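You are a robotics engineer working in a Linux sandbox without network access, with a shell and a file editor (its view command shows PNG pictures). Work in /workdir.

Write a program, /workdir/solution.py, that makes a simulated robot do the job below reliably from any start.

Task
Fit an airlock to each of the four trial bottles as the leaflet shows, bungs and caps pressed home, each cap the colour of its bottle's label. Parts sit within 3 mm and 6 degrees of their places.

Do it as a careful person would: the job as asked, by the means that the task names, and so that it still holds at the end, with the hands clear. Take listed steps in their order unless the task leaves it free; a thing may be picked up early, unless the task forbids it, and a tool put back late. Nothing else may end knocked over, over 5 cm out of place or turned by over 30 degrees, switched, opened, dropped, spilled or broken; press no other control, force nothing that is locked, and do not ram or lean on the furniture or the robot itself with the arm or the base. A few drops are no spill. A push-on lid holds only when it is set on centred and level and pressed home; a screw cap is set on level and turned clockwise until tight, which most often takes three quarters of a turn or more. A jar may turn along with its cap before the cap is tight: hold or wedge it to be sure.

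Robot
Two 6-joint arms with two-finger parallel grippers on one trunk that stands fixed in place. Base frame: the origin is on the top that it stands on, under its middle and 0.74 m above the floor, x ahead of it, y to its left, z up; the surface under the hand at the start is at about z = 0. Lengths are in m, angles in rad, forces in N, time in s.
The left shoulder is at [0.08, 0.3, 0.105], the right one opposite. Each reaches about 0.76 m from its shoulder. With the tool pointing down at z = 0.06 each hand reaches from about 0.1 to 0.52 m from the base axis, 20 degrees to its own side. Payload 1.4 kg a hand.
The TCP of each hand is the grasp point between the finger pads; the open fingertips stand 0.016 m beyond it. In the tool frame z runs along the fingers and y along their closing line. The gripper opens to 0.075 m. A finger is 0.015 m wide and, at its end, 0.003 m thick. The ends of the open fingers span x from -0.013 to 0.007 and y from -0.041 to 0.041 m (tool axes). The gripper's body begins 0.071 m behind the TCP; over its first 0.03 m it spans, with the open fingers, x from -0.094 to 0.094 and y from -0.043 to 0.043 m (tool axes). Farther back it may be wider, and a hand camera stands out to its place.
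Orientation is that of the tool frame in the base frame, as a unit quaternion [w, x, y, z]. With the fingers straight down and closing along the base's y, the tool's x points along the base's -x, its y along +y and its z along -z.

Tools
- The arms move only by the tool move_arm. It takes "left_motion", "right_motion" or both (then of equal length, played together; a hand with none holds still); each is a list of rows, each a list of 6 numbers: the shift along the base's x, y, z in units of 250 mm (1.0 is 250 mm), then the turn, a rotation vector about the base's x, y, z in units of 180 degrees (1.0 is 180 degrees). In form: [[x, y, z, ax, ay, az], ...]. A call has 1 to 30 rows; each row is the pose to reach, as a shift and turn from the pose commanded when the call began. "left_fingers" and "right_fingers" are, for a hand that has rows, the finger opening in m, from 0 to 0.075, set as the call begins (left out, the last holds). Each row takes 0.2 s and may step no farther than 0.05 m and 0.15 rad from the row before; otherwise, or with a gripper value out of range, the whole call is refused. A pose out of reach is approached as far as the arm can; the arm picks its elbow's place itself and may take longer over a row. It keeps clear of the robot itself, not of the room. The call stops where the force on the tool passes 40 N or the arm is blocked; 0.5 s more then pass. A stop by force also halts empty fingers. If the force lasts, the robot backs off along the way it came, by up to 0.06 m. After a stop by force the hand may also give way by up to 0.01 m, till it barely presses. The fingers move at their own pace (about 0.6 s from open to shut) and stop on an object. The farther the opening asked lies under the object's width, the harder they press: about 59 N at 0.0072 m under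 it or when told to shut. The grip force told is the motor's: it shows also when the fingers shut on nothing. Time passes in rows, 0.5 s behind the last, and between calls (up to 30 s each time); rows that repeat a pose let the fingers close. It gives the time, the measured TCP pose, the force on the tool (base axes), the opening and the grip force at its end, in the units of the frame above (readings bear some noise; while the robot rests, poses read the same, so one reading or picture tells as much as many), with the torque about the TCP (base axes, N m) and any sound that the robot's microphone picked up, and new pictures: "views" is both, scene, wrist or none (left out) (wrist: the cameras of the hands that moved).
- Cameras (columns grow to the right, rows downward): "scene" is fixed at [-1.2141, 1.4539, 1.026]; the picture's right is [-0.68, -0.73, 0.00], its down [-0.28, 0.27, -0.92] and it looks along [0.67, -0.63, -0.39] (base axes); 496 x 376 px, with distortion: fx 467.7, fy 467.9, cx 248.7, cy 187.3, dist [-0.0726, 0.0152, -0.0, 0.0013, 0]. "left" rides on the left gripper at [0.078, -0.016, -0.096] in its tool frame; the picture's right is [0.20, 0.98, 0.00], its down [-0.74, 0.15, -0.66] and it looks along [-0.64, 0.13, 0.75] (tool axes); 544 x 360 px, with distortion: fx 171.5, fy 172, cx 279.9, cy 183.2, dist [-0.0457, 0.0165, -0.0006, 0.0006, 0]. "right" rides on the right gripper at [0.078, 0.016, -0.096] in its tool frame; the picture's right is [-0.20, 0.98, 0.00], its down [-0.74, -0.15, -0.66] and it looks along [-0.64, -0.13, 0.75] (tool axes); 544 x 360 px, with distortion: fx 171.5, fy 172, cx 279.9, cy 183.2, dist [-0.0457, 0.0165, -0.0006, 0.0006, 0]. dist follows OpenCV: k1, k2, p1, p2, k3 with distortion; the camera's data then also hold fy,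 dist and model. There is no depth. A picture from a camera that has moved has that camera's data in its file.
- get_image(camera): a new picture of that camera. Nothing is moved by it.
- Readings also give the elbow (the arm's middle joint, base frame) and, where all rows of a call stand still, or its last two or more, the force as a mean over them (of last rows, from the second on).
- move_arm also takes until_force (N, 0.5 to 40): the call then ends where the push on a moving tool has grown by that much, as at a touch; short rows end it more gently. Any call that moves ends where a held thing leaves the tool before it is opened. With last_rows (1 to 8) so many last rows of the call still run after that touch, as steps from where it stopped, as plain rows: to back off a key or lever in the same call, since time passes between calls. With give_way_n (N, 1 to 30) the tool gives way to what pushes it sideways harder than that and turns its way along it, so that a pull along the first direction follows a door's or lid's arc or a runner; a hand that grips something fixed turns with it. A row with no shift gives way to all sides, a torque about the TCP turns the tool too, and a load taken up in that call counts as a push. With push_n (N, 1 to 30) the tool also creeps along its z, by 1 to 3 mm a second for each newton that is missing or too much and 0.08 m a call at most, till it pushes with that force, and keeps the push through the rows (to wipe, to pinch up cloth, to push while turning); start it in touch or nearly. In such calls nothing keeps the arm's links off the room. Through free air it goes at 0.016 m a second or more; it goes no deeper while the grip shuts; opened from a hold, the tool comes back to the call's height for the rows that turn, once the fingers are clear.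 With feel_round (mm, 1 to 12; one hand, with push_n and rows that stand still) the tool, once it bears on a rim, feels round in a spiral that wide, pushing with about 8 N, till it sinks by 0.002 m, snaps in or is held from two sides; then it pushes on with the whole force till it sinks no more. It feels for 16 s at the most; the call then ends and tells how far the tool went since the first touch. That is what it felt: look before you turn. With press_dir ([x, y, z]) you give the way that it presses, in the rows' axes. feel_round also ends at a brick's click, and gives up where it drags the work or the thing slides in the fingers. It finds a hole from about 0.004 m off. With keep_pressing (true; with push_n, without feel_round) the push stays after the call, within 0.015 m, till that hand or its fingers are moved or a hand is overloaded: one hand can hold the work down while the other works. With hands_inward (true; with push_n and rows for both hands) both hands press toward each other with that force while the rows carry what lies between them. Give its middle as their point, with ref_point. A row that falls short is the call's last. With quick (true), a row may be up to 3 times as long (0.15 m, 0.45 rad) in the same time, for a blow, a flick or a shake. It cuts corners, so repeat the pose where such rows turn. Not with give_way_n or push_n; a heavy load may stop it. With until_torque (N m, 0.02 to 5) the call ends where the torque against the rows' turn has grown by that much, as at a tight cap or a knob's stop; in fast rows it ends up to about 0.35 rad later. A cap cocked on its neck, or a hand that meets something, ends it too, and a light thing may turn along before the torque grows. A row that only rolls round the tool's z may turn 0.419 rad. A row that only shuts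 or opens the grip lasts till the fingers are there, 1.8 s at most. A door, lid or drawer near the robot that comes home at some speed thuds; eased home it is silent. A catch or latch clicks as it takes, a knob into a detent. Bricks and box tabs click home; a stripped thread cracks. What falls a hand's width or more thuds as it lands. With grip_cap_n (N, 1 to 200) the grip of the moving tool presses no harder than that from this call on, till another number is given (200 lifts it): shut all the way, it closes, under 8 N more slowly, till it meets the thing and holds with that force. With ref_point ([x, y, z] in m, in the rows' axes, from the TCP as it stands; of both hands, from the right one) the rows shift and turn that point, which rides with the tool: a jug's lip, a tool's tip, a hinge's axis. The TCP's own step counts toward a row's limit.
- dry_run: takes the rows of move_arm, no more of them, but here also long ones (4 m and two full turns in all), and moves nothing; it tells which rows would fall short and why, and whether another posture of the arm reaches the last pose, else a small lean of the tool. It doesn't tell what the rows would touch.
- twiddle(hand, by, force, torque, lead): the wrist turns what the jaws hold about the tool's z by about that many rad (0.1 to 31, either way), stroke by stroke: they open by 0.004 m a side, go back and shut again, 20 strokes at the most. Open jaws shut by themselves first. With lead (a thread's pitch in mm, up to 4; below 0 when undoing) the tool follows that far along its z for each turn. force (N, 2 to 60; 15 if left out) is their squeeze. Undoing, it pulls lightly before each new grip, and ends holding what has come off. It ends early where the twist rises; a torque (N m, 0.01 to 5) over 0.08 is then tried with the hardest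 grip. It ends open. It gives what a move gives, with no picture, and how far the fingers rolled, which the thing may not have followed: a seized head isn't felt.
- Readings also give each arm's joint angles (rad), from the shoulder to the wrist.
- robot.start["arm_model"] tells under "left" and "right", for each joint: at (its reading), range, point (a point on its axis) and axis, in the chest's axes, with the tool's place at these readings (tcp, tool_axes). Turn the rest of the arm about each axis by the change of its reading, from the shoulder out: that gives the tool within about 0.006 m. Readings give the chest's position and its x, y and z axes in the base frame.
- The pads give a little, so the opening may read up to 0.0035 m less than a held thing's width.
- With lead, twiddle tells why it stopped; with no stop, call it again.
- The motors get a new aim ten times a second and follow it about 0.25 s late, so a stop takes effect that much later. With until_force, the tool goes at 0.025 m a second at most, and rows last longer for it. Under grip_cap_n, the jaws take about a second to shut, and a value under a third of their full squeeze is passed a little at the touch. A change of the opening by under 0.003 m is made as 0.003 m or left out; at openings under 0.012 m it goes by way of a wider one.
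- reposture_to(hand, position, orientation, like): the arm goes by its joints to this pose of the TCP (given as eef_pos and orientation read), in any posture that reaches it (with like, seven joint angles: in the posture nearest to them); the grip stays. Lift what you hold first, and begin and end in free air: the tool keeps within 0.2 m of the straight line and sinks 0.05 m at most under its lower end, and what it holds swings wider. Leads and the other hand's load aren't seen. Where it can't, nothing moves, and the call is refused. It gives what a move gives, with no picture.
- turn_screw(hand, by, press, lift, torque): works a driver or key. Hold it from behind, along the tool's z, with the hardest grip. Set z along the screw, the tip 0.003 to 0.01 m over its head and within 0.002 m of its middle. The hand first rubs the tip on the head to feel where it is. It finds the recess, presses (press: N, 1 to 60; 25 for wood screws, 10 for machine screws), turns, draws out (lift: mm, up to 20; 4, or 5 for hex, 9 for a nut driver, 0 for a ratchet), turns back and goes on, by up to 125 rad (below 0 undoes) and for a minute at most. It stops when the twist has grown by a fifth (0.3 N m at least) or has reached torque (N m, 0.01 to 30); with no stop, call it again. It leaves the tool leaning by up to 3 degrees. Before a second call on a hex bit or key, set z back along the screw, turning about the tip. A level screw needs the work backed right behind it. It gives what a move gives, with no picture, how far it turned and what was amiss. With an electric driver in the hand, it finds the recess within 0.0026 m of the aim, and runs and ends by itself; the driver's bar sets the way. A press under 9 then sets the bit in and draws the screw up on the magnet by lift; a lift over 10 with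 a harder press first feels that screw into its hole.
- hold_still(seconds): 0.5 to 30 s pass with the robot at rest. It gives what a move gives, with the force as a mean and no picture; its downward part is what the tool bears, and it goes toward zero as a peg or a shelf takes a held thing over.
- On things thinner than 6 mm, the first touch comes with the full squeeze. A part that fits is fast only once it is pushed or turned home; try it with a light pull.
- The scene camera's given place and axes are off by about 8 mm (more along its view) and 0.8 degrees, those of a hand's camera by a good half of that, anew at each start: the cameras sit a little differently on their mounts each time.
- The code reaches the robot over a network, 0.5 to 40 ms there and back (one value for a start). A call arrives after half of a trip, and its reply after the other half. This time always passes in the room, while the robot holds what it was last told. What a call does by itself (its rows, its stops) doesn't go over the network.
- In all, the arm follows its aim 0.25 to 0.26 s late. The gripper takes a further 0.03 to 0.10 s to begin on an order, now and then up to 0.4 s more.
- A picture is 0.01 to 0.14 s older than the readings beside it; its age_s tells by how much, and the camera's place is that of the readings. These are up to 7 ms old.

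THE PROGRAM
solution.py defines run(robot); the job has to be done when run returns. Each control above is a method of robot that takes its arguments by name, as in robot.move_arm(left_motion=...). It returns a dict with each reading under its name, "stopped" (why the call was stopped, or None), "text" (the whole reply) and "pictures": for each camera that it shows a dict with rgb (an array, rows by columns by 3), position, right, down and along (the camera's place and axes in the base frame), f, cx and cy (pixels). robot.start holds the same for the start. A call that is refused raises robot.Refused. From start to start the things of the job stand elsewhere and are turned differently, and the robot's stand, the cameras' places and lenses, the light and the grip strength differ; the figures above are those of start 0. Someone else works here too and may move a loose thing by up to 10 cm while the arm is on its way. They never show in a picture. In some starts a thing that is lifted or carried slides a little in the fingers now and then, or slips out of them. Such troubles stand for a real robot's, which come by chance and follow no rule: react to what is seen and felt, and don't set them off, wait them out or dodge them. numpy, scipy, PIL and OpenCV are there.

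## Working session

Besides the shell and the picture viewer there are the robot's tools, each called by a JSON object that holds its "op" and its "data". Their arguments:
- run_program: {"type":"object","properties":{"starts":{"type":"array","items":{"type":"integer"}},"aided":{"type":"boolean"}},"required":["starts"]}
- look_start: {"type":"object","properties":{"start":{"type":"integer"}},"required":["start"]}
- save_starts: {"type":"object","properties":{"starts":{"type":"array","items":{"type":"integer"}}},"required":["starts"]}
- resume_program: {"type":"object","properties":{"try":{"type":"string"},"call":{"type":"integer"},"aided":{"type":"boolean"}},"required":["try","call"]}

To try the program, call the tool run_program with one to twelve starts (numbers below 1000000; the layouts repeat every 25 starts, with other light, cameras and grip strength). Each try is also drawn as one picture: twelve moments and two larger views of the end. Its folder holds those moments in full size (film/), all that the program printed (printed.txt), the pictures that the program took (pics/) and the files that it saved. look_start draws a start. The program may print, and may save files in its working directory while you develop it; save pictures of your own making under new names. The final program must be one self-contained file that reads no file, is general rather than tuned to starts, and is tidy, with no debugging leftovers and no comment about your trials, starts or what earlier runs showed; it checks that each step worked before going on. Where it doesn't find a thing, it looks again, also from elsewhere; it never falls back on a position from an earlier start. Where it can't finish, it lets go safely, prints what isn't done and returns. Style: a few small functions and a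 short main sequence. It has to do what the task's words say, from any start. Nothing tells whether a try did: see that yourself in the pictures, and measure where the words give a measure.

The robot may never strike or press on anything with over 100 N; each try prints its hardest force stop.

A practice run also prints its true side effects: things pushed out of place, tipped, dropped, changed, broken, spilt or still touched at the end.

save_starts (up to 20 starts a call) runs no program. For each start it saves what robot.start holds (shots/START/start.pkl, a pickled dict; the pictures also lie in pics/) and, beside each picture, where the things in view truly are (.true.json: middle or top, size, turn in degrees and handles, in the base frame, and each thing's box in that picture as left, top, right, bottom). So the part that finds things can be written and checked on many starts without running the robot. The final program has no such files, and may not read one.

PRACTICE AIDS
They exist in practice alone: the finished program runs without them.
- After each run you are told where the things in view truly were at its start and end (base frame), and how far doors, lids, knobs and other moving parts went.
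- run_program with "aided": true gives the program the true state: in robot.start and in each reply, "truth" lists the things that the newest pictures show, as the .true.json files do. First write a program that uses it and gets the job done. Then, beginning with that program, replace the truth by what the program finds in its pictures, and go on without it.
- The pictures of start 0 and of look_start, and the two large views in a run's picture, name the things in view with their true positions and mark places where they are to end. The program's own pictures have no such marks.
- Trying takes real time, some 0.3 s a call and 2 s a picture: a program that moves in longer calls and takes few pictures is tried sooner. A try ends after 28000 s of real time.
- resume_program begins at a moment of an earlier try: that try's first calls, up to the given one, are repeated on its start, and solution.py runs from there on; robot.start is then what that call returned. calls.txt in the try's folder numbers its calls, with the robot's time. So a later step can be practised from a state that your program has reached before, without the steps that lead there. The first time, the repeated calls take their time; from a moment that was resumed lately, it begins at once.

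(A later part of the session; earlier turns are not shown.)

```bash
cd /workdir && cat src/d_parts.py src/e_arms.py
```

```text
# ---------------------------------------------------------------------------- the parts


class Kind:
    """A kind of part, with z up as it is fitted and lengths in mm.

    sections: bottom, top and their radii. grips: heights down to which the fingers reach, with the radii there.
    seat: height of its middle over the neck as it is let go. entry: how far it goes in to get there.
    squeeze and push: the forces, in N, to hold it and to bring it home.
    """

    def __init__(self, name, sections, grips, seat, entry, squeeze, push):
        sections = np.array(sections) / 1000
        self.grips, self.seat, self.entry = np.array(grips) / 1000, seat / 1000, entry / 1000
        self.squeeze, self.push = squeeze, push
        self.name, self.shape = name, sum((cone(*s) for s in sections[1:]), cone(*sections[0]))
        rims = np.c_[sections[:, :2].ravel(), sections[:, 2:].ravel()]
        self.half_length, self.radius = rims.max(0)
        heights = np.linspace(-1, 1, int(self.half_length / 0.003) + 2) * (self.half_length - 0.002)
        radii = np.interp(heights, *rims.T)
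        self.balls, self.weight_height = np.c_[np.outer(heights, UP), radii], heights @ radii / radii.sum()
        self.balls[:, 3] = np.minimum(radii, self.half_length - np.abs(heights) + 0.006)
        self.skin = np.array([[r * np.cos(t), r * np.sin(t), h] for h, r in [*rims, *zip(heights, radii)]
                              for t in np.linspace(0, 2 * np.pi, 20, endpoint=False)])
        self.outlines = np.array([self.outline_from(angle) for angle in np.radians(np.arange(5, 180, 10))])

    def outline_from(self, angle, count=48):
        """Evenly spread points and normals of the outline, for an eye that far from z toward x."""
        eye, thing = 0.25 * np.array([np.sin(angle), 0, np.cos(angle)]), Thing(self.shape, np.eye(4))
        points, _, outward = thing.contour(eye)
        outer = ~Scene([thing]).hides(eye, eye + 2 * (points + 0.0015 * outward - eye))
        points, outward = points[outer], outward[outer]
        rays, chosen = unit(points - eye), [0]
        while len(chosen) < count:
            chosen.append(np.argmin((rays @ rays[chosen].T).max(1)))
        return points[chosen], outward[chosen]


BUNG = Kind("bung", [(-15.5, 0, 11.2, 14), (0, 15.5, 16.3, 16.3)],
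            grips=[(6, 16.3), (-8, 16.3)], seat=0, entry=15.5, squeeze=20, push=25)
BODY = Kind("body", [(-46, -20, 4, 4), (-20, -15, 7, 7), (-15, -5, 7, 17), (-5, 46, 17, 17)],
            grips=[(2, 17), (18, 17), (30, 17), (-40, 4)], seat=35.3, entry=26, squeeze=30, push=10)
CUP = Kind("cup", [(-19, 19, 11, 10.4)],
           grips=[(4, 10.6), (-12, 11)], seat=85, entry=15.5, squeeze=12, push=0)
CAP = Kind("cap", [(-7.5, 7.5, 20.3, 20.3)],
           grips=[(-5, 20.3)], seat=78, entry=11, squeeze=20, push=25)
CAP_COLOURS = ("red", "yellow", "green", "blue")
ALL_PARTS = [(BUNG, "bung"), (BODY, "body"), (CUP, "cup")] * 4 + [(CAP, colour) for colour in CAP_COLOURS]


class Part(Thing):
    def __init__(self, kind, pose, colour):
        super().__init__(kind.shape, pose, colour)
        self.kind, self.sure = kind, True


def ground_height(points, block=True):
    x, y = points[..., 0], points[..., 1]
    on_mat = (np.abs(x) < MAT_HALF[0]) & (np.abs(y) < MAT_HALF[1])
    on_block = (np.maximum(np.abs(x - BLOCK.place[0]), np.abs(y - BLOCK.place[1])) < BLOCK_HALF) & block
    return np.where(on_block, BLOCK_TOP, MAT_TOP * on_mat)


def resting(kind, poses):
    """The poses, raised or lowered until the part touches the ground. A stem stands in the block's holes."""
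    points, block = carry(poses, kind.skin), (kind is not BODY) | (poses[..., 2, 2, None] < 0.95)
    return shifted(poses, (ground_height(points, block) - points[..., 2]).max(-1)[..., None] * UP)


def toppled(kind, poses):
    """The resting poses, tilted until the part's weight sinks no farther."""
    tilts = np.pad([[0, 0]] + [[np.cos(t), np.sin(t)] for t in np.arange(8) * np.pi / 4], [(0, 0), (3, 1)])
    for angle in [0.05] * 12 + [0.025, 0.012, 0.006]:
        tries = resting(kind, nudged(poses[:, None], angle * tilts))
        heights = tries[..., 2, 3] + kind.weight_height * tries[..., 2, 2] + 0.001 * angle * length(tilts)
        poses = tries[np.arange(len(poses)), heights.argmin(1)]
    return poses


def view_weights(views, place, scene):
    """How much each view can tell about a place; the six best count."""
    weights = np.array([view.sees(place[None], scene)[0] * ramp(length(view.eye - place), 0.6, 0.15) ** 2
                        for view in views])
    return weights * (weights >= np.sort(weights)[-6:][0])


def borders(kind, poses, view, fringe):
    """Pixels just inside and just outside the outline of each pose, and which of them the view shows."""
    places, axes = poses[:, :3, 3], poses[:, :3, 2]
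    to_eye = unit(view.eye - places)
    side = unit(np.cross(axes, to_eye))
    facing = frame(places, np.stack([np.cross(side, axes), side, axes], -1))
    outlines = kind.outlines[(np.degrees(np.arccos(0.999 * dot(axes, to_eye))) // 10).astype(int)]
    points, outward = carry(facing, outlines[:, 0]), outlines[:, 1] @ facing[:, :3, :3].swapaxes(1, 2)
    inside, outside = view.project(points - fringe * outward), view.project(points + fringe * outward)
    return inside, outside, view.shows(inside) & view.shows(outside) & (points[..., 2] > ground_height(points) - 0.003)


def match(part, poses, views, weights, fringe=0.002):
    """How well the part's colour ends within the fringe of each pose's outline: 1 at best, 0 for nothing."""
    score, seen = np.zeros(len(poses)), 0.15
    for view, weight in zip(views, weights):
        if weight > 0:
            inside, outside, shown = borders(part.kind, poses, view, fringe)
            contrast = pick_pixels(view.likeness(part.colour), inside) - pick_pixels(view.likeness(part.colour), outside)
            score = score + weight * (np.tanh(2.5 * contrast) * shown).mean(1)
            seen = seen + weight * shown.mean(1)
    return score / seen


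def edge_match(part, poses, views):
    """How much of each pose's outline runs along edges, whatever lies behind the part."""
    score = 0
    for view in views:
        inside, outside, shown = borders(part.kind, poses, view, 0.0012)
        middle, along = (inside + outside) / 2, (outside - inside) @ [[0, 0.5], [-0.5, 0]]
        across, lengthwise = (length(pick_pixels(view.image, a) - pick_pixels(view.image, b))
                              for a, b in ((inside, outside), (middle - along, middle + along)))
        clarity = np.tanh((across - lengthwise) / (15 + lengthwise))
        clarity *= 0.5 + 0.5 * pick_pixels(view.likeness(part.colour), inside)
        score = score + np.where(shown, clarity, 0.25).mean(1) / len(views)
    return score


def refine(part, poses, views, scene, keep=(12, 8, 5, 4, 3, 2, 1)):
    """Give the part the resting pose, from about these groups of poses, that fits the views best."""
    weights = view_weights(views, part.place, scene)
    for count, fringe in zip(keep, (0.007, 0.005, 0.004, 0.003, 0.002, 0.002, 0.0015)):
        poses = resting(part.kind, poses)
        scores = match(part, poses.reshape(-1, 4, 4), views, weights, fringe).reshape(poses.shape[:2])
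        order = np.argsort(-scores.max(1))[:count]
        leaders = toppled(part.kind, poses[order, scores.argmax(1)[order]])
        slides = RANDOM.normal(0, fringe, (len(leaders), 40, 6)) * [0.5, 0.5, 0, 0, 0, 20]
        poses = nudged(leaders[:, None], slides * (np.arange(40) > 0)[:, None])
    part.pose = poses[0, 0]
    return scores.max()


def rough_poses(kind, near):
    """Groups of poses about a place, one group for each way that a part may lie or stand."""
    axes = [UP, -UP] + [[np.cos(t), np.sin(t), rise] for t in np.arange(16) * np.pi / 8 for rise in (0, 0.6)]
    span = np.linspace(-1, 1, 7) * (0.7 * kind.half_length + 0.005)
    return frame_along(near + np.array([[x, y, 0] for x in span for y in span]), np.array(axes)[:, None])


def colour_votes(colour, grid, views):
    """How much more the views show of the colour at each grid point than round about."""
    votes, seen = 0, 0.15
    for view in views:
        pixels = view.project(grid)
        weight = view.shows(pixels) * ramp(length(grid - view.eye), 0.6, 0.15) ** 2
        votes, seen = votes + weight * pick_pixels(view.likeness(colour), pixels), seen + weight
    return cv2.GaussianBlur(votes / seen, (0, 0), 1) - cv2.GaussianBlur(votes / seen, (0, 0), 5)


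def likely_places(kind, colour, views, scene):
    """Free places on the table where the colour stands out, the likeliest first."""
    grid = np.moveaxis(np.mgrid[-0.36:0.35:0.006, -0.62:0.54:0.006, 0:1], 0, -1)[:, :, 0]
    grid[..., 2] = ground_height(grid) + 0.014
    votes = np.max([colour_votes(colour, grid + rise * UP, views) for rise in [0] + [0.04] * (kind is BODY)], 0)
    votes *= scene.gaps(grid) > 0.004
    peaks = (votes == cv2.dilate(votes, np.ones((7, 7)))) & (votes > 0.08)
    return grid[peaks][np.argsort(-votes[peaks])]


def clashes(part, others):
    return Scene(others).gaps(carry(part.pose, part.kind.balls[1:-1, :3])).min() < 0.002 if others else False


def find_parts(wanted, views, fixtures, known):
    """As many of the wanted parts (kind, colour) as the views show besides the known ones."""
    scene, guesses, found = Scene(fixtures), [], []
    for kind, colour in dict.fromkeys(wanted):
        tries = 3 * wanted.count((kind, colour)) + (10 if kind in (BODY, CUP) else 2)
        for place in likely_places(kind, colour, views, Scene(fixtures + known))[:tries]:
            part = Part(kind, frame(place), colour)
            guesses.append((refine(part, rough_poses(kind, place), views, scene) * (1.3 if kind is BODY else 1), part))
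    obstacles = [thing for thing in fixtures if thing not in (MAT, BLOCK)] + known
    for score, part in sorted(guesses, key=lambda guess: -guess[0]):
        sort = (part.kind, part.colour)
        if score > 0.33 and sum(p.colour == part.colour for p in found) < wanted.count(sort) \
                and not clashes(part, obstacles + found):
            found.append(part)
    return found


def snap_to_edges(part, view, others):
    """Slide a resting part onto its edges in a view."""
    start, trust = part.pose, np.diag(np.array([0.003, 0.003, 0.0002, 0.01, 0.01, 0.1]) ** -2)
    for reach in (4, 3, 2, 2):
        weight, pull = softened(*edge_evidence(view, [part], Scene(others + [part]), reach, part.place), PLAY / 2)
        part.pose = nudged(part.pose, np.linalg.solve(weight + trust, pull + trust @ step_between(part.pose, start)))


def turn_closed_end_up(part, views, scene):
    """Let a cup's z point to its closed end. The open end looks dark."""
    evidence = 0.05 * part.axis[2]
    for view, end in itertools.product(views, (1, -1)):
        face = part.place + end * (part.kind.half_length + 0.001) * part.axis
        weight = ramp(end * unit(view.eye - face) @ part.axis, 0.15, 0.6) * view_weights([view], face, scene)[0]
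        shade = pick_pixels(view.image, view.project(face[None]))[0, 0, 1] / view.table_colour[1]
        evidence += end * weight * np.clip(np.log(shade / 0.5 + 1e-6), -0.5, 0.5)
    part.pose = frame_along(part.place, part.axis * (1 if evidence >= 0 else -1))
    return abs(evidence)


def read_labels(views, scene):
    """The colours of the bottles' labels, in the order of NECKS."""
    around = np.array([[0.036 * np.cos(t), 0.036 * np.sin(t), -depth]
                       for t in np.arange(0, 2 * np.pi, 0.15) for depth in np.arange(0.05, 0.12, 0.004)])
    shares = np.zeros((len(NECKS), len(CAP_COLOURS)))
    for (i, neck), view in itertools.product(enumerate(NECKS), views):
        seen = view.sees(neck + around, scene) & (dot(unit(view.eye - neck - around), around * [1, 1, 0]) > 0.018)
        shares[i] += [pick_pixels(view.likeness(c), view.project(neck + around))[0] @ seen for c in CAP_COLOURS]
    shares = (shares + 1) / (shares + 1).sum(0)
    order = max(itertools.permutations(range(len(NECKS))), key=lambda order: shares[range(len(NECKS)), order].sum())
    return [CAP_COLOURS[i] for i in order], shares[range(len(NECKS)), order].min()
# ---------------------------------------------------------------------------- the arms

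WIDE_OPEN = 0.075
FINGER = np.array([[7, 0, 11], [-6, 0, 11], [7, 3, 11], [-6, 3, 11], [7, 0, -80], [7, 28, -62], [7, 28, -82],
                   [-58, 0, -40], [-90, 0, -60], [-90, 28, -80]]) / 1000
PALM = np.array([[x, y, z] for x in (-94, 7) for y in (-46, 46) for z in (-66, -140)]) / 1000

# Balls (x, y, z, radius) that cover a finger, the rest of the hand, and the upper arm, forearm and wrist.
FINGER_BALLS = np.array([[4, 1, 11, 3], [-4, 1, 11, 3], [2, 3, 2, 5], [-9, 3, 1, 5], [0, 6, -11, 7], [-17, 6, -12, 7],
                         [-3, 9, -26, 11], [-28, 8, -27, 11], [-8, 14, -48, 17], [-44, 14, -52, 18],
                         [-76, 14, -69, 20], [-8, 14, -72, 18]]) / 1000
HAND_BALLS = np.array([[-18, 24, -82, 27], [-18, -24, -82, 27], [-68, 24, -82, 29], [-68, -24, -82, 29],
                       [-44, 0, -120, 37], [-44, 0, -166, 38], [5, 0, -124, 11], [30, 0, -121, 12],
                       [55, 0, -118, 17]]) / 1000
LINK_BALLS = {1: np.array([[0, 0, 190, 45], [0, 0, 264, 58]]) / 1000,
              2: np.array([[-50, 0, 50, 50], [-60, 0, 100, 40], [-60, 0, 150, 40], [-60, 0, 200, 40]]) / 1000,
              3: np.array([[0, 0, 0, 47], [-66, 0, 74, 44], [-40, 0, 30, 38]]) / 1000}
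CAMERA_BALL = np.array([0, 0, -0.018, 0.021])
STIFFNESS = np.array([70, 70, 70, 9, 9, 9])     # of the joints, in N m per rad


class Trouble(Exception):
    """A step did not go as planned, near this place."""

    def __init__(self, what, place=BLOCK.place):
        super().__init__(what)
        self.place = place * [1, 1, 0] + 0.045 * UP


def eased(count):
    share = np.arange(1, count + 1) / count
    return share * share * (3 - 2 * share)


class Arm:
    """One arm: its readings, what it holds, and its moves, all in true poses in the board's frame."""

    def __init__(self, robot, side):
        self.robot, self.side, self.other, self.table_colour = robot, side, None, None
        self.shunned = [np.full(6, 9.0)]        # joint angles that the arm failed to get to
        self.load, self.grip, self.radius, self.heard = None, None, 0, ""
        self.foot = np.array([*robot.start["arm_model"][side]["point"][0][:2], 0])
        self.take(robot.start)
        self.aim = self.reading
        picture = robot.start["pictures"][side]
        axes = Rotation.from_matrix(np.transpose([picture[k] for k in ("right", "down", "along")])).as_matrix()
        self.model = Calibration(frame(self.foot), inverse(self.reading) @ frame(picture["position"] - self.foot, axes))

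    def take(self, reply):
        rotation = Rotation.from_quat(np.roll(reply[self.side + "_orientation"], -1)).as_matrix()
        self.reading = frame(np.array(reply[self.side + "_eef_pos"]) - self.foot, rotation)
        self.joints, self.opening = joints_for(self.reading), reply[self.side + "_gripper_width"]

    @property
    def tool(self):
        return self.model.tool(self.joints)

    def send(self, aims, fingers=None, **options):
        """Play aims, given as the arm would read them. Returns why it stopped, if it did."""
        if fingers is not None:
            options[self.side + "_fingers"] = float(np.clip(fingers, 0, WIDE_OPEN))
        for first in range(0, len(aims), 30):
            rows = step_between(self.aim, np.array(aims[first:first + 30])) / np.repeat([0.25, np.pi], 3)
            try:
                reply = self.robot.move_arm(**{self.side + "_motion": rows.tolist()}, **options)
            except self.robot.Refused as refusal:
                return str(refusal)
            self.take(reply)
            self.other.take(reply)
            self.aim, self.heard = aims[first:first + 30][-1], self.heard + str(reply.get("heard", ""))
            if reply["stopped"]:
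                self.aim = self.reading
                return reply["stopped"]
            if self.load and fingers is None and not self.holds():
                return f"the {self.load.kind.name} has slipped"

    def swing(self, joints, **options):
        """Go straight in joint space."""
        start = joints_for(self.aim)
        samples = tool_at(start + np.linspace(0, 1, 21)[:, None] * (joints - start))
        steps = step_between(samples[:-1], samples[1:])
        count = int(30 * max(length(steps[:, :3]).max() / 0.04, length(steps[:, 3:]).max() / 0.13)) + 1
        aims = tool_at(start + np.append(eased(count), 1)[:, None] * (joints - start))
        stopped = self.send(aims, **options)
        miss = step_between(self.aim, self.reading)
        self.aim = nudged(self.aim, 0.5 * miss)
        if stopped or length(miss[:3]) > 0.02 or length(miss[3:]) > 0.1:
            self.aim = self.reading
            self.shunned += [joints] * (not self.load or self.holds())
            raise Trouble(f"the {self.side} arm was held up ({stopped or 'it fell short'})")

    def move(self, aims, **options):
        stopped = self.send(aims, **options)
        if stopped:
            raise Trouble(f"the {self.side} arm was held up ({stopped})")

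    def step_to(self, tool):
        step = step_between(self.reading, tool_at(np.nan_to_num(self.model.joints(tool), nan=0)))
        if joint_slack(self.model.joints(tool)) < -0.03:
            raise Trouble(f"the {self.side} arm cannot reach that far")
        return step

    def glide(self, tool, pace=0.012):
        """Go straight to a pose nearby, making up for what the arm misses its aim by at present."""
        step = self.step_to(tool)
        count = int(1.5 * max(length(step[:3]) / pace, length(step[3:]) / 0.1)) + 1
        self.move(nudged(self.aim, np.append(eased(count), 1)[:, None] * step))

    def settle(self, tool, point=np.zeros(3), tolerance=0.0005):
        """Bring a point of the hand right over its place. Friction repeats itself if the hand comes from above."""
        for attempt in range(5):
            miss = carry(tool, point[None])[0] - carry(self.tool, point[None])[0]
            if attempt and length(miss[:2]) < tolerance and abs(miss[2]) < 0.0015:
                return
            aim = nudged(self.aim, self.step_to(tool) * (0.8 if attempt else 1))
            self.move(shifted(aim, np.array([[0.005], [0.005], [0.0025], [0], [0]]) * UP))

    def bent(self, joints, point, force):
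        """The aim that makes the soft joints, at these angles, press the point straight down."""
        links = self.model.links(joints)[..., :6, :, :]
        axes = (links[..., :3, :3] @ AXES[..., None])[..., 0]
        return joints - force * np.cross(axes, point[..., None, :] - links[..., :3, 3])[..., 2] / STIFFNESS

    def press(self, joints, point, force):
        """Returns whether the arm could build up the force."""
        start, end = joints_for(self.aim), self.bent(joints, point, force)
        count = int(np.abs(end - start).max() / 0.03) + 2
        return not self.send(tool_at(start + np.append(eased(count), 1)[:, None] * (end - start)))

    def set_fingers(self, opening, **options):
        self.send([self.aim] * 2, opening, **options)

    def grab(self, part, radius):
        """Close the fingers on a part where it has this radius."""
        self.send([self.aim] * 7, fingers=0, grip_cap_n=part.kind.squeeze)
        self.load, self.grip, self.radius = part, inverse(self.tool) @ part.pose, radius
        self.grip[1, 3] = 0
        if not self.holds():
            raise Trouble(f"the fingers did not get the {part.kind.name}")

    def holds(self):
        return -0.009 < self.opening - 2 * self.radius < 0.004 and self.opening > 0.003

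    def tool_joints(self, pose):
        """The joint angles that bring the held part to a pose."""
        return self.model.joints(pose @ inverse(self.grip))

    def look(self):
        picture = self.robot.get_image(camera=self.side)["pictures"][self.side]
        view = View(picture, self.joints, self.model.camera(self.joints), self.table_colour)
        self.blank_out(view)
        return view

    def blank_out(self, view):
        """Mark what this hand covers in a view."""
        for corners in (PALM, *((FINGER + [0, self.opening / 2, 0]) * [1, side, 1] for side in (1, -1))):
            hull = cv2.convexHull(view.project(carry(self.tool, corners)).round().astype(np.int32))
            cv2.fillConvexPoly(view.free, hull, 0)
            cv2.polylines(view.free, [hull], True, 0, 4)

    def held(self):
        """The part in the fingers, if any, at its present pose."""
        if self.load:
            self.load.pose = self.tool @ self.grip
        return [self.load] if self.load else []

    def balls(self, joints, opening):
        """Centres and radii of balls that cover the arm."""
        finger = FINGER_BALLS + [0, opening / 2, 0, 0]
        camera = np.append(carry(self.model.mount, CAMERA_BALL[None, :3]), CAMERA_BALL[3])
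        hand = np.vstack([finger, finger * [1, -1, 1, 1], HAND_BALLS, camera])
        links, groups = self.model.links(joints), {**LINK_BALLS, 6: hand}
        centres = np.concatenate([carry(links[..., i, :, :], group[:, :3]) for i, group in groups.items()], -2)
        return centres, np.concatenate([group[:, 3] for group in groups.values()])

    def readiness(self, joints):
        """From 0 to 1: how far joint angles are from the arm's limits and from those that it failed to get to."""
        apart = length(np.nan_to_num(joints)[..., None, :] - self.shunned).min(-1)
        return ramp(joint_slack(joints), 0.03, 0.2) * ramp(apart, 0.1, 0.5)

    def clearance(self, joints, scene):
        """The least distance of the arm and its load from the scene."""
        gaps = scene.gaps(*self.balls(joints, self.opening)).min(-1)
        if self.load:
            balls, poses = self.load.kind.balls, self.model.tool(joints) @ self.grip
            gaps = np.minimum(gaps, scene.gaps(carry(poses, balls[:, :3]), balls[:, 3]).min(-1))
        return gaps

    def as_thing(self):
        centres, radii = self.balls(self.joints, self.opening)
        return Thing(Shape(np.c_[centres, np.outer(radii, [1, 1, 0.85]), np.ones(len(radii))], []), np.eye(4))
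```

```bash
cd /workdir && cat src/f_routes.py src/g_survey.py src/h_grasps.py src/i_bench.py
```

```text
# ---------------------------------------------------------------------------- routes


def free_lines(arm, starts, ends, scene, margins):
    """Which straight lines in joint space keep their distance; it may be less at their two ends."""
    starts, ends = np.broadcast_arrays(starts, ends)
    span = np.abs(ends - starts) @ [0.45, 0.45, 0.35, 0.25, 0.18, 0.12]
    share = np.linspace(0, 1, int(span.max() / 0.025) + 3)
    along = span[:, None] * share
    needed = np.minimum(margins[0] + 0.08 * along, margins[1] + 0.08 * (span[:, None] - along)).clip(None, 0.018)
    joints = starts[:, None] + share[:, None] * (ends - starts)[:, None]
    slack = joint_slack(joints)
    within = slack >= np.minimum(slack[:, :1], slack[:, -1:]).clip(None, 0.1) - 0.05
    return (within & (arm.clearance(joints, scene) >= needed)).all(1)


def route(arm, goal, scene):
    """Joint angles to pass on the way to the goal, found among random stops in between; none if it is barred."""
    start = arm.joints
    first, last = arm.clearance(np.array([start, goal]), scene) - 0.002
    if free_lines(arm, start[None], goal, scene, (first, last))[0]:
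        return [goal]
    for spread in (0.2, 0.35, 0.6):
        stops = start + RANDOM.uniform(0, 1, (300, 1)) * (goal - start) + RANDOM.normal(0, spread, (300, 6))
        stops = stops.clip(JOINT_LOW + 0.12, JOINT_HIGH - 0.12)
        stops = stops[(arm.clearance(stops, scene) > 0.025) & (joint_slack(stops) > 0.11)]
        stops = stops[np.argsort(length(stops - start) + length(stops - goal))[:60]]
        if not len(stops):
            continue
        early = free_lines(arm, start, stops, scene, (first, 1))
        late = free_lines(arm, stops, goal, scene, (1, last))
        if (early & late).any():
            return [stops[np.argmax(early & late)], goal]
        for stop in stops[early][:8] if late.any() else []:
            joined = free_lines(arm, stop, stops[late][:12], scene, (1, 1))
            if joined.any():
                return [stop, stops[late][np.argmax(joined)], goal]
    return []


def follow(arm, stops):
    if not stops:
        raise Trouble(f"there is no free way for the {arm.side} arm")
    for joints in stops:
        if np.abs(joints - arm.joints).max() > 0.02:
            arm.swing(joints)
# ---------------------------------------------------------------------------- the first look round

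# Poses of the left hand (x, y, z in the base frame, yaw and pitch in degrees); the right hand mirrors them.
SURVEY = [(0.46, 0.36, 0.19, 20, 20), (0.37, 0.40, 0.16, 120, -20), (0.44, 0.17, 0.19, 100, -25),
          (0.39, 0.18, 0.19, -40, 40), (0.35, 0.32, 0.16, -110, -30), (0.32, 0.39, 0.15, -80, -30),
          (0.16, 0.14, 0.20, -80, 35), (0.17, 0.15, 0.18, -10, 20), (0.25, 0.30, 0.17, -30, 15),
          (0.18, 0.43, 0.15, 20, 10)]
REST = (0.22, 0.42, 0.27, 25, 40)
UNSEEN = [Thing(box(1, 1, -0.2, 0.1) + box(0.07, 0.23, 0, 0.15, x=0.27) + box(0.2, 1, 0, 1, x=0.78), np.eye(4))]


def posture(arm, pose):
    x, y, z, yaw, pitch = np.array(pose) * ([1, -1, 1, -1, 1] if arm.side == "right" else 1)
    return joints_for(frame([x, y, z] - arm.foot, hand_rotation(*np.radians([yaw, pitch]))))


def look_round(arm):
    """Pictures from all survey poses, on ways that are safe wherever the board lies."""
    scene, views = Scene(UNSEEN), []
    arm.swing(joints_for(frame(arm.reading[:3, 3] + 0.05 * UP, turn([0, -0.15, 0]) @ arm.reading[:3, :3])),
              fingers=WIDE_OPEN)
    for pose in [*SURVEY, REST]:
        with suppress(Trouble):
            follow(arm, route(arm, posture(arm, pose), scene))
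        views.append(arm.look())
    return views
# ---------------------------------------------------------------------------- choosing grasps

YAWS = np.radians(np.arange(-180, 180, 10))
PITCHES = np.radians([*range(-140, -60, 10), *range(-60, 60, 5), *range(60, 141, 10)])
LIFT, ROOM = 0.04, 0.006
FINGERTIP = np.array([[0.007, 0, 0.013], [-0.006, 0, 0.013]])


def grasps(kind):
    """Tool poses in the part's frame, by grip, hold and yaw about its axis, and how good each hold is."""
    pitch, depth = (a.ravel() for a in np.meshgrid(PITCHES, [0.003, 0.007, 0.01]))
    pinch = np.c_[np.full_like(depth, -0.001), 0 * depth, depth]
    down = np.c_[np.sin(pitch), 0 * pitch, np.cos(pitch)]
    height = kind.grips[:, :1] + dot(FINGERTIP[:, None] - pinch, down).max(0)
    poses = frame(height[..., None, None] * UP, hand_rotation(YAWS, pitch[:, None])) @ frame(-pinch)[:, None]
    liking = (1 - (depth / 0.014) ** 3) * (1 - 0.2 * np.abs(np.abs(pitch) - 0.5))
    return poses, liking * 0.85 ** np.arange(len(kind.grips))[:, None]


def comfort(arm, tools, radius, scene, force=0):
    """From 0 to 1: how far the arm is from its limits and from other things, at each pose and above it."""
    joints = arm.model.joints(shifted(tools[..., None, :, :], np.linspace(0, LIFT, 3)[:, None] * UP))
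    ease = arm.readiness(joints).min(-1) * ramp(np.abs(tools[..., 2, 1]), 0.8, 0)
    able = ease > 0
    if able.any():
        pressing = arm.bent(joints[able, 0], tools[able, :3, 3], force)
        centres, radii = arm.balls(joints[able], 2 * (radius + ROOM))
        gaps = scene.gaps(centres, radii)
        room = ramp((gaps / np.clip(0.5 * radii, 0.002, 0.012)).min((1, 2)), 0.2, 1.2) * (0.7 + 10 * gaps.mean((1, 2)))
        ease[able] *= room * ramp(joint_slack(pressing), -0.15, 0.05)
    return ease


class Stop:
    """A pose for a part, with the comfort of each arm's grasps there."""

    def __init__(self, bench, part, pose, force=0, without=None):
        self.part, self.pose, (self.grasps, self.liking) = part, pose, grasps(part.kind)
        scene = Scene(bench.things(part, without))
        self.ease = np.array([[comfort(arm, tools, radius, scene, force)
                               for tools, radius in zip(pose @ self.grasps, part.kind.grips[:, 1])]
                              for arm in bench.arms])


class Move:
    """The best way for either arm to bring a part from one stop to another."""

    def __init__(self, bench, start, end):
        merits = np.sqrt(start.ease.max(-1) * end.ease.max(-1)) * start.liking
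        side, grip, hold = np.unravel_index(merits.argmax(), merits.shape)
        self.merit, self.arm, self.part, self.goal = merits.max(), bench.arms[side], start.part, end.pose
        self.grasp = start.grasps[grip, hold, start.ease[side, grip, hold].argmax()]
        self.radius = start.part.kind.grips[grip, 1]


def best_of(moves):
    return max(moves, key=lambda move: move.merit)


def spare_poses(bench, part, away_from=None):
    """Ways to lay the part down, or to stand it up, at a few roomy and level spots near it."""
    spots = np.mgrid[-0.25:0.13:0.015, -0.48:0.46:0.015, 0:1].reshape(3, -1).T
    spots[:, 2], level = ground_height(spots), turn(YAWS[::4, None] * UP)[:, 0]
    spots = spots[np.ptp(ground_height(spots[:, None] + (part.kind.half_length + 0.015) * level), axis=1) == 0]
    scene, chosen = Scene([thing for thing in bench.things(part) if thing not in (MAT, TABLE)]), []
    merit = 2 * scene.gaps(spots, part.kind.half_length + 0.02) + scene.gaps(spots + 0.09 * UP, 0.06)
    merit -= 0.05 * length(spots - part.place) + (length(spots - away_from.place) < 0.18 if away_from else 0)
    for _ in range(3):
        chosen.append(spots[merit.argmax()])
        merit[length(spots - chosen[-1]) < 0.1] = -1
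    axes = np.vstack([level] * (part.kind is not CAP) + [UP] * (part.kind is not BODY))
    return resting(part.kind, frame_along(np.array(chosen)[:, None], axes).reshape(-1, 4, 4))


def detour(bench, part, end=None, away_from=None):
    """The best move to a spare pose, such that the part can go on from there to the end."""
    start, moves = Stop(bench, part, part.pose), []
    for stop in (Stop(bench, part, pose) for pose in spare_poses(bench, part, away_from)):
        moves.append(Move(bench, start, stop))
        moves[-1].merit *= 0.05 + 0.7 * (Move(bench, stop, end).merit if end else 0)
    return best_of(moves)


def clearing(bench, part):
    """Moves that take a neighbour away from the part, rated by how much easier that makes it to get at."""
    for neighbour in [other for other in bench.loose if 0 < length(other.place - part.place) < 0.15]:
        move = detour(bench, neighbour, away_from=part)
        move.merit *= 0.1 + Stop(bench, part, part.pose, without=neighbour).ease.max()
        yield move


def plan(bench, parts, goal):
    """Move one of the parts to the goal; failing that, to where it is easier to take, or clear its neighbour."""
    end = Stop(bench, parts[0], goal, parts[0].kind.push)
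    move = best_of(Move(bench, Stop(bench, part, part.pose), end) for part in parts)
    if move.merit < 0.35:
        move = best_of([move] + [detour(bench, part, end) for part in parts])
    if move.merit < 0.02:
        move = best_of([move, *clearing(bench, move.part)])
    if not move.merit:
        raise Trouble("neither hand can get at the part")
    return move
# ---------------------------------------------------------------------------- the bench

SEARCH_PLACES = [np.array([x, y, 0.02]) for x in (-0.19, 0.08) for y in (-0.42, -0.26, -0.09, 0.09, 0.26, 0.42)]
ROUND_ABOUT = 0.012 * np.vstack([np.zeros(3), np.eye(3), -np.eye(3)])


class Bench:
    """What is known of the arms, the furniture and the parts."""

    def __init__(self, robot):
        self.arms = left, right = Arm(robot, "left"), Arm(robot, "right")
        left.other, right.other = right, left
        self.fixtures, self.loose, self.fitted, self.not_there = list(FURNITURE), [], [], []

    def survey(self):
        """Calibrate both arms and find the parts. Returns the colours of the labels."""
        views = [view for arm in self.arms for view in self.take_bearings(arm)]
        self.fixtures.append(find_leaflet(views, Scene(FURNITURE)))
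        for _ in range(2):
            self.find_missing(views)
        return read_labels(views, Scene(FURNITURE))[0]

    def take_bearings(self, arm):
        views, scene = look_round(arm), Scene(FURNITURE)
        arm.model.find_board(views)
        arm.model.fit(views, [MAT, RACK, BLOCK], scene, [28, 22, 16, 12], keep=False)
        arm.model.fit(views, LANDMARKS, scene, [9, 6, 4, 3, 2, 2])
        arm.table_colour = table_colour(views, scene)
        for view in views:
            view.table_colour = arm.table_colour
        foot = arm.model.foot[:3, 3] * [1, 1, 0]
        self.fixtures.append(Thing(cone(0, 0.15, 0.055) + box(0.045, 0.105, 0, 0.025), frame(foot)))
        self.fixtures.append(Thing(cone(0, 0.9, 0.04), frame(foot - arm.foot)))
        return views

    def things(self, *but):
        """All that stands on the table."""
        return self.fixtures + [part for part in self.loose + self.fitted if part not in but]

    def around(self, arm, *but):
        """All that an arm has to keep clear of."""
        return self.things(*but) + [arm.other.as_thing()]

    def landmarks(self):
        return LANDMARKS + [part for part in self.fitted if part.kind is BUNG]

    def missing(self):
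        wanted = list(ALL_PARTS)
        for part in self.loose + self.fitted + [arm.load for arm in self.arms if arm.load]:
            wanted.remove((part.kind, part.colour))
        return wanted

    def find_missing(self, views):
        found = find_parts(self.missing(), views, self.fixtures, self.loose + self.fitted + self.not_there)
        for part in found:
            if part.kind is CUP:
                part.sure = turn_closed_end_up(part, views, Scene(self.things())) > 0.6
            if part.kind is CAP:
                part.pose = frame_along(part.place, part.axis * np.sign(part.axis[2]))
        self.loose += found

    def search(self, near):
        """Look over the table, from a place outward, until no part is missing."""
        views = []
        for place in [near] + sorted(SEARCH_PLACES, key=lambda place: length(place - near)):
            if not self.missing():
                return
            views += self.look_at(place, UP, 0.22)
            if len(views) > 1:
                self.find_missing(views)
        self.not_there = []

    def go(self, arm, joints):
        """Bring the arm to these joint angles, after the other arm has made way if it must."""
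        line = np.linspace(arm.joints, joints, 12)[1:]
        crowded = arm.clearance(line, Scene([arm.other.as_thing()])).min() < 0.015
        stops = [] if crowded else route(arm, joints, Scene(self.around(arm)))
        if not stops:
            self.park(arm.other)
        follow(arm, stops or route(arm, joints, Scene(self.around(arm))))

    def park(self, arm):
        follow(arm, route(arm, posture(arm, REST), Scene(self.around(arm))))

    def back_off(self, arm):
        """Draw the hand out straight: upward with a load, else on the line that gets it clear soonest."""
        tool, share = arm.tool, np.linspace(0, 1, 5)[:, None]
        ways = np.vstack([UP] if arm.load else [share * UP - (1 - share) * tool[:3, 2], tool[:3, 0], tool[:3, 0] + UP])
        lines = shifted(tool, unit(ways)[:, None] * np.arange(0, 0.08, 0.005)[:, None])
        joints = arm.model.joints(lines)
        room = arm.clearance(np.nan_to_num(joints), Scene(self.around(arm)))
        room = np.where(joint_slack(joints) > 0, room.clip(None, 0.014), -0.02)
        best = np.argmax(room.sum(1) + 10 * room[:, 1:9].min(1))
        if room[best].argmax():
            arm.glide(lines[best, room[best].argmax()])

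    def look(self, arm):
        view = arm.look()
        held = [part for each in self.arms for part in each.held()]
        arm.model.fit([view], self.landmarks(), Scene(self.around(arm) + held), [4, 3, 2, 2])
        return view

    def viewpoint(self, arm, place, axis, distance, subject):
        """A merit and joint angles for a clear view of a place, slanting down and about along the axis."""
        ways, rolls = unit(RANDOM.normal(0, 1, (8000, 3)) + UP), RANDOM.uniform(-np.pi, np.pi, (8000, 1))
        cameras = frame_along(place + ways * distance * RANDOM.uniform(0.9, 1.7, (8000, 1)), -ways)
        cameras[:, :3, :3] @= turn(rolls * UP) @ turn([-0.45, 0, 0])
        joints = np.vstack([arm.joints, arm.model.joints(cameras @ inverse(arm.model.mount))])
        joints = joints[arm.readiness(joints) > 0.5]
        cameras = arm.model.camera(joints)
        sight, travel = cameras[:, :3, 3] - place, length(joints - arm.joints)
        aside = unit(carry(inverse(cameras), place[None])[:, 0]) - [0, -0.435, 0.9]
        merit = (ramp(length(aside * [0.5, 1, 1]), 0.22, 0.12)
                 * ramp(np.abs(unit(sight) @ axis), 0.1, 0.75) * ramp(np.abs(unit(sight)[:, 2] - 0.6), 0.6, 0.15)
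                 * ramp(np.abs(length(sight) - distance), 0.35, 0.02) * ramp(travel, 12, 0))
        best, screens = np.argsort(-merit)[:600], Scene(self.around(arm, subject))
        scene = Scene(self.around(arm) + [Thing(arm.other.as_thing().shape, frame(-LIFT * UP))])
        merit = merit[best] * ramp(arm.clearance(joints[best], scene), 0.02, 0.03)
        merit *= np.mean([~screens.hides(point, cameras[best, :3, 3]) for point in place + ROUND_ABOUT], 0) ** 2
        return merit.max(), joints[best[merit.argmax()]]

    def look_at(self, place, axis, distance, subject=None):
        """A picture of a place by the nearer empty hand that can get a good one, if any can."""
        for arm in sorted(self.arms * 2, key=lambda arm: length(arm.model.foot[:3, 3] - place)):
            merit, joints = (0, None) if arm.load else self.viewpoint(arm, place, axis, distance, subject)
            if merit > 0.04:
                with suppress(Trouble):
                    follow(arm, route(arm, joints, Scene(self.around(arm))))
                    return [self.look(arm)]
        return []
```

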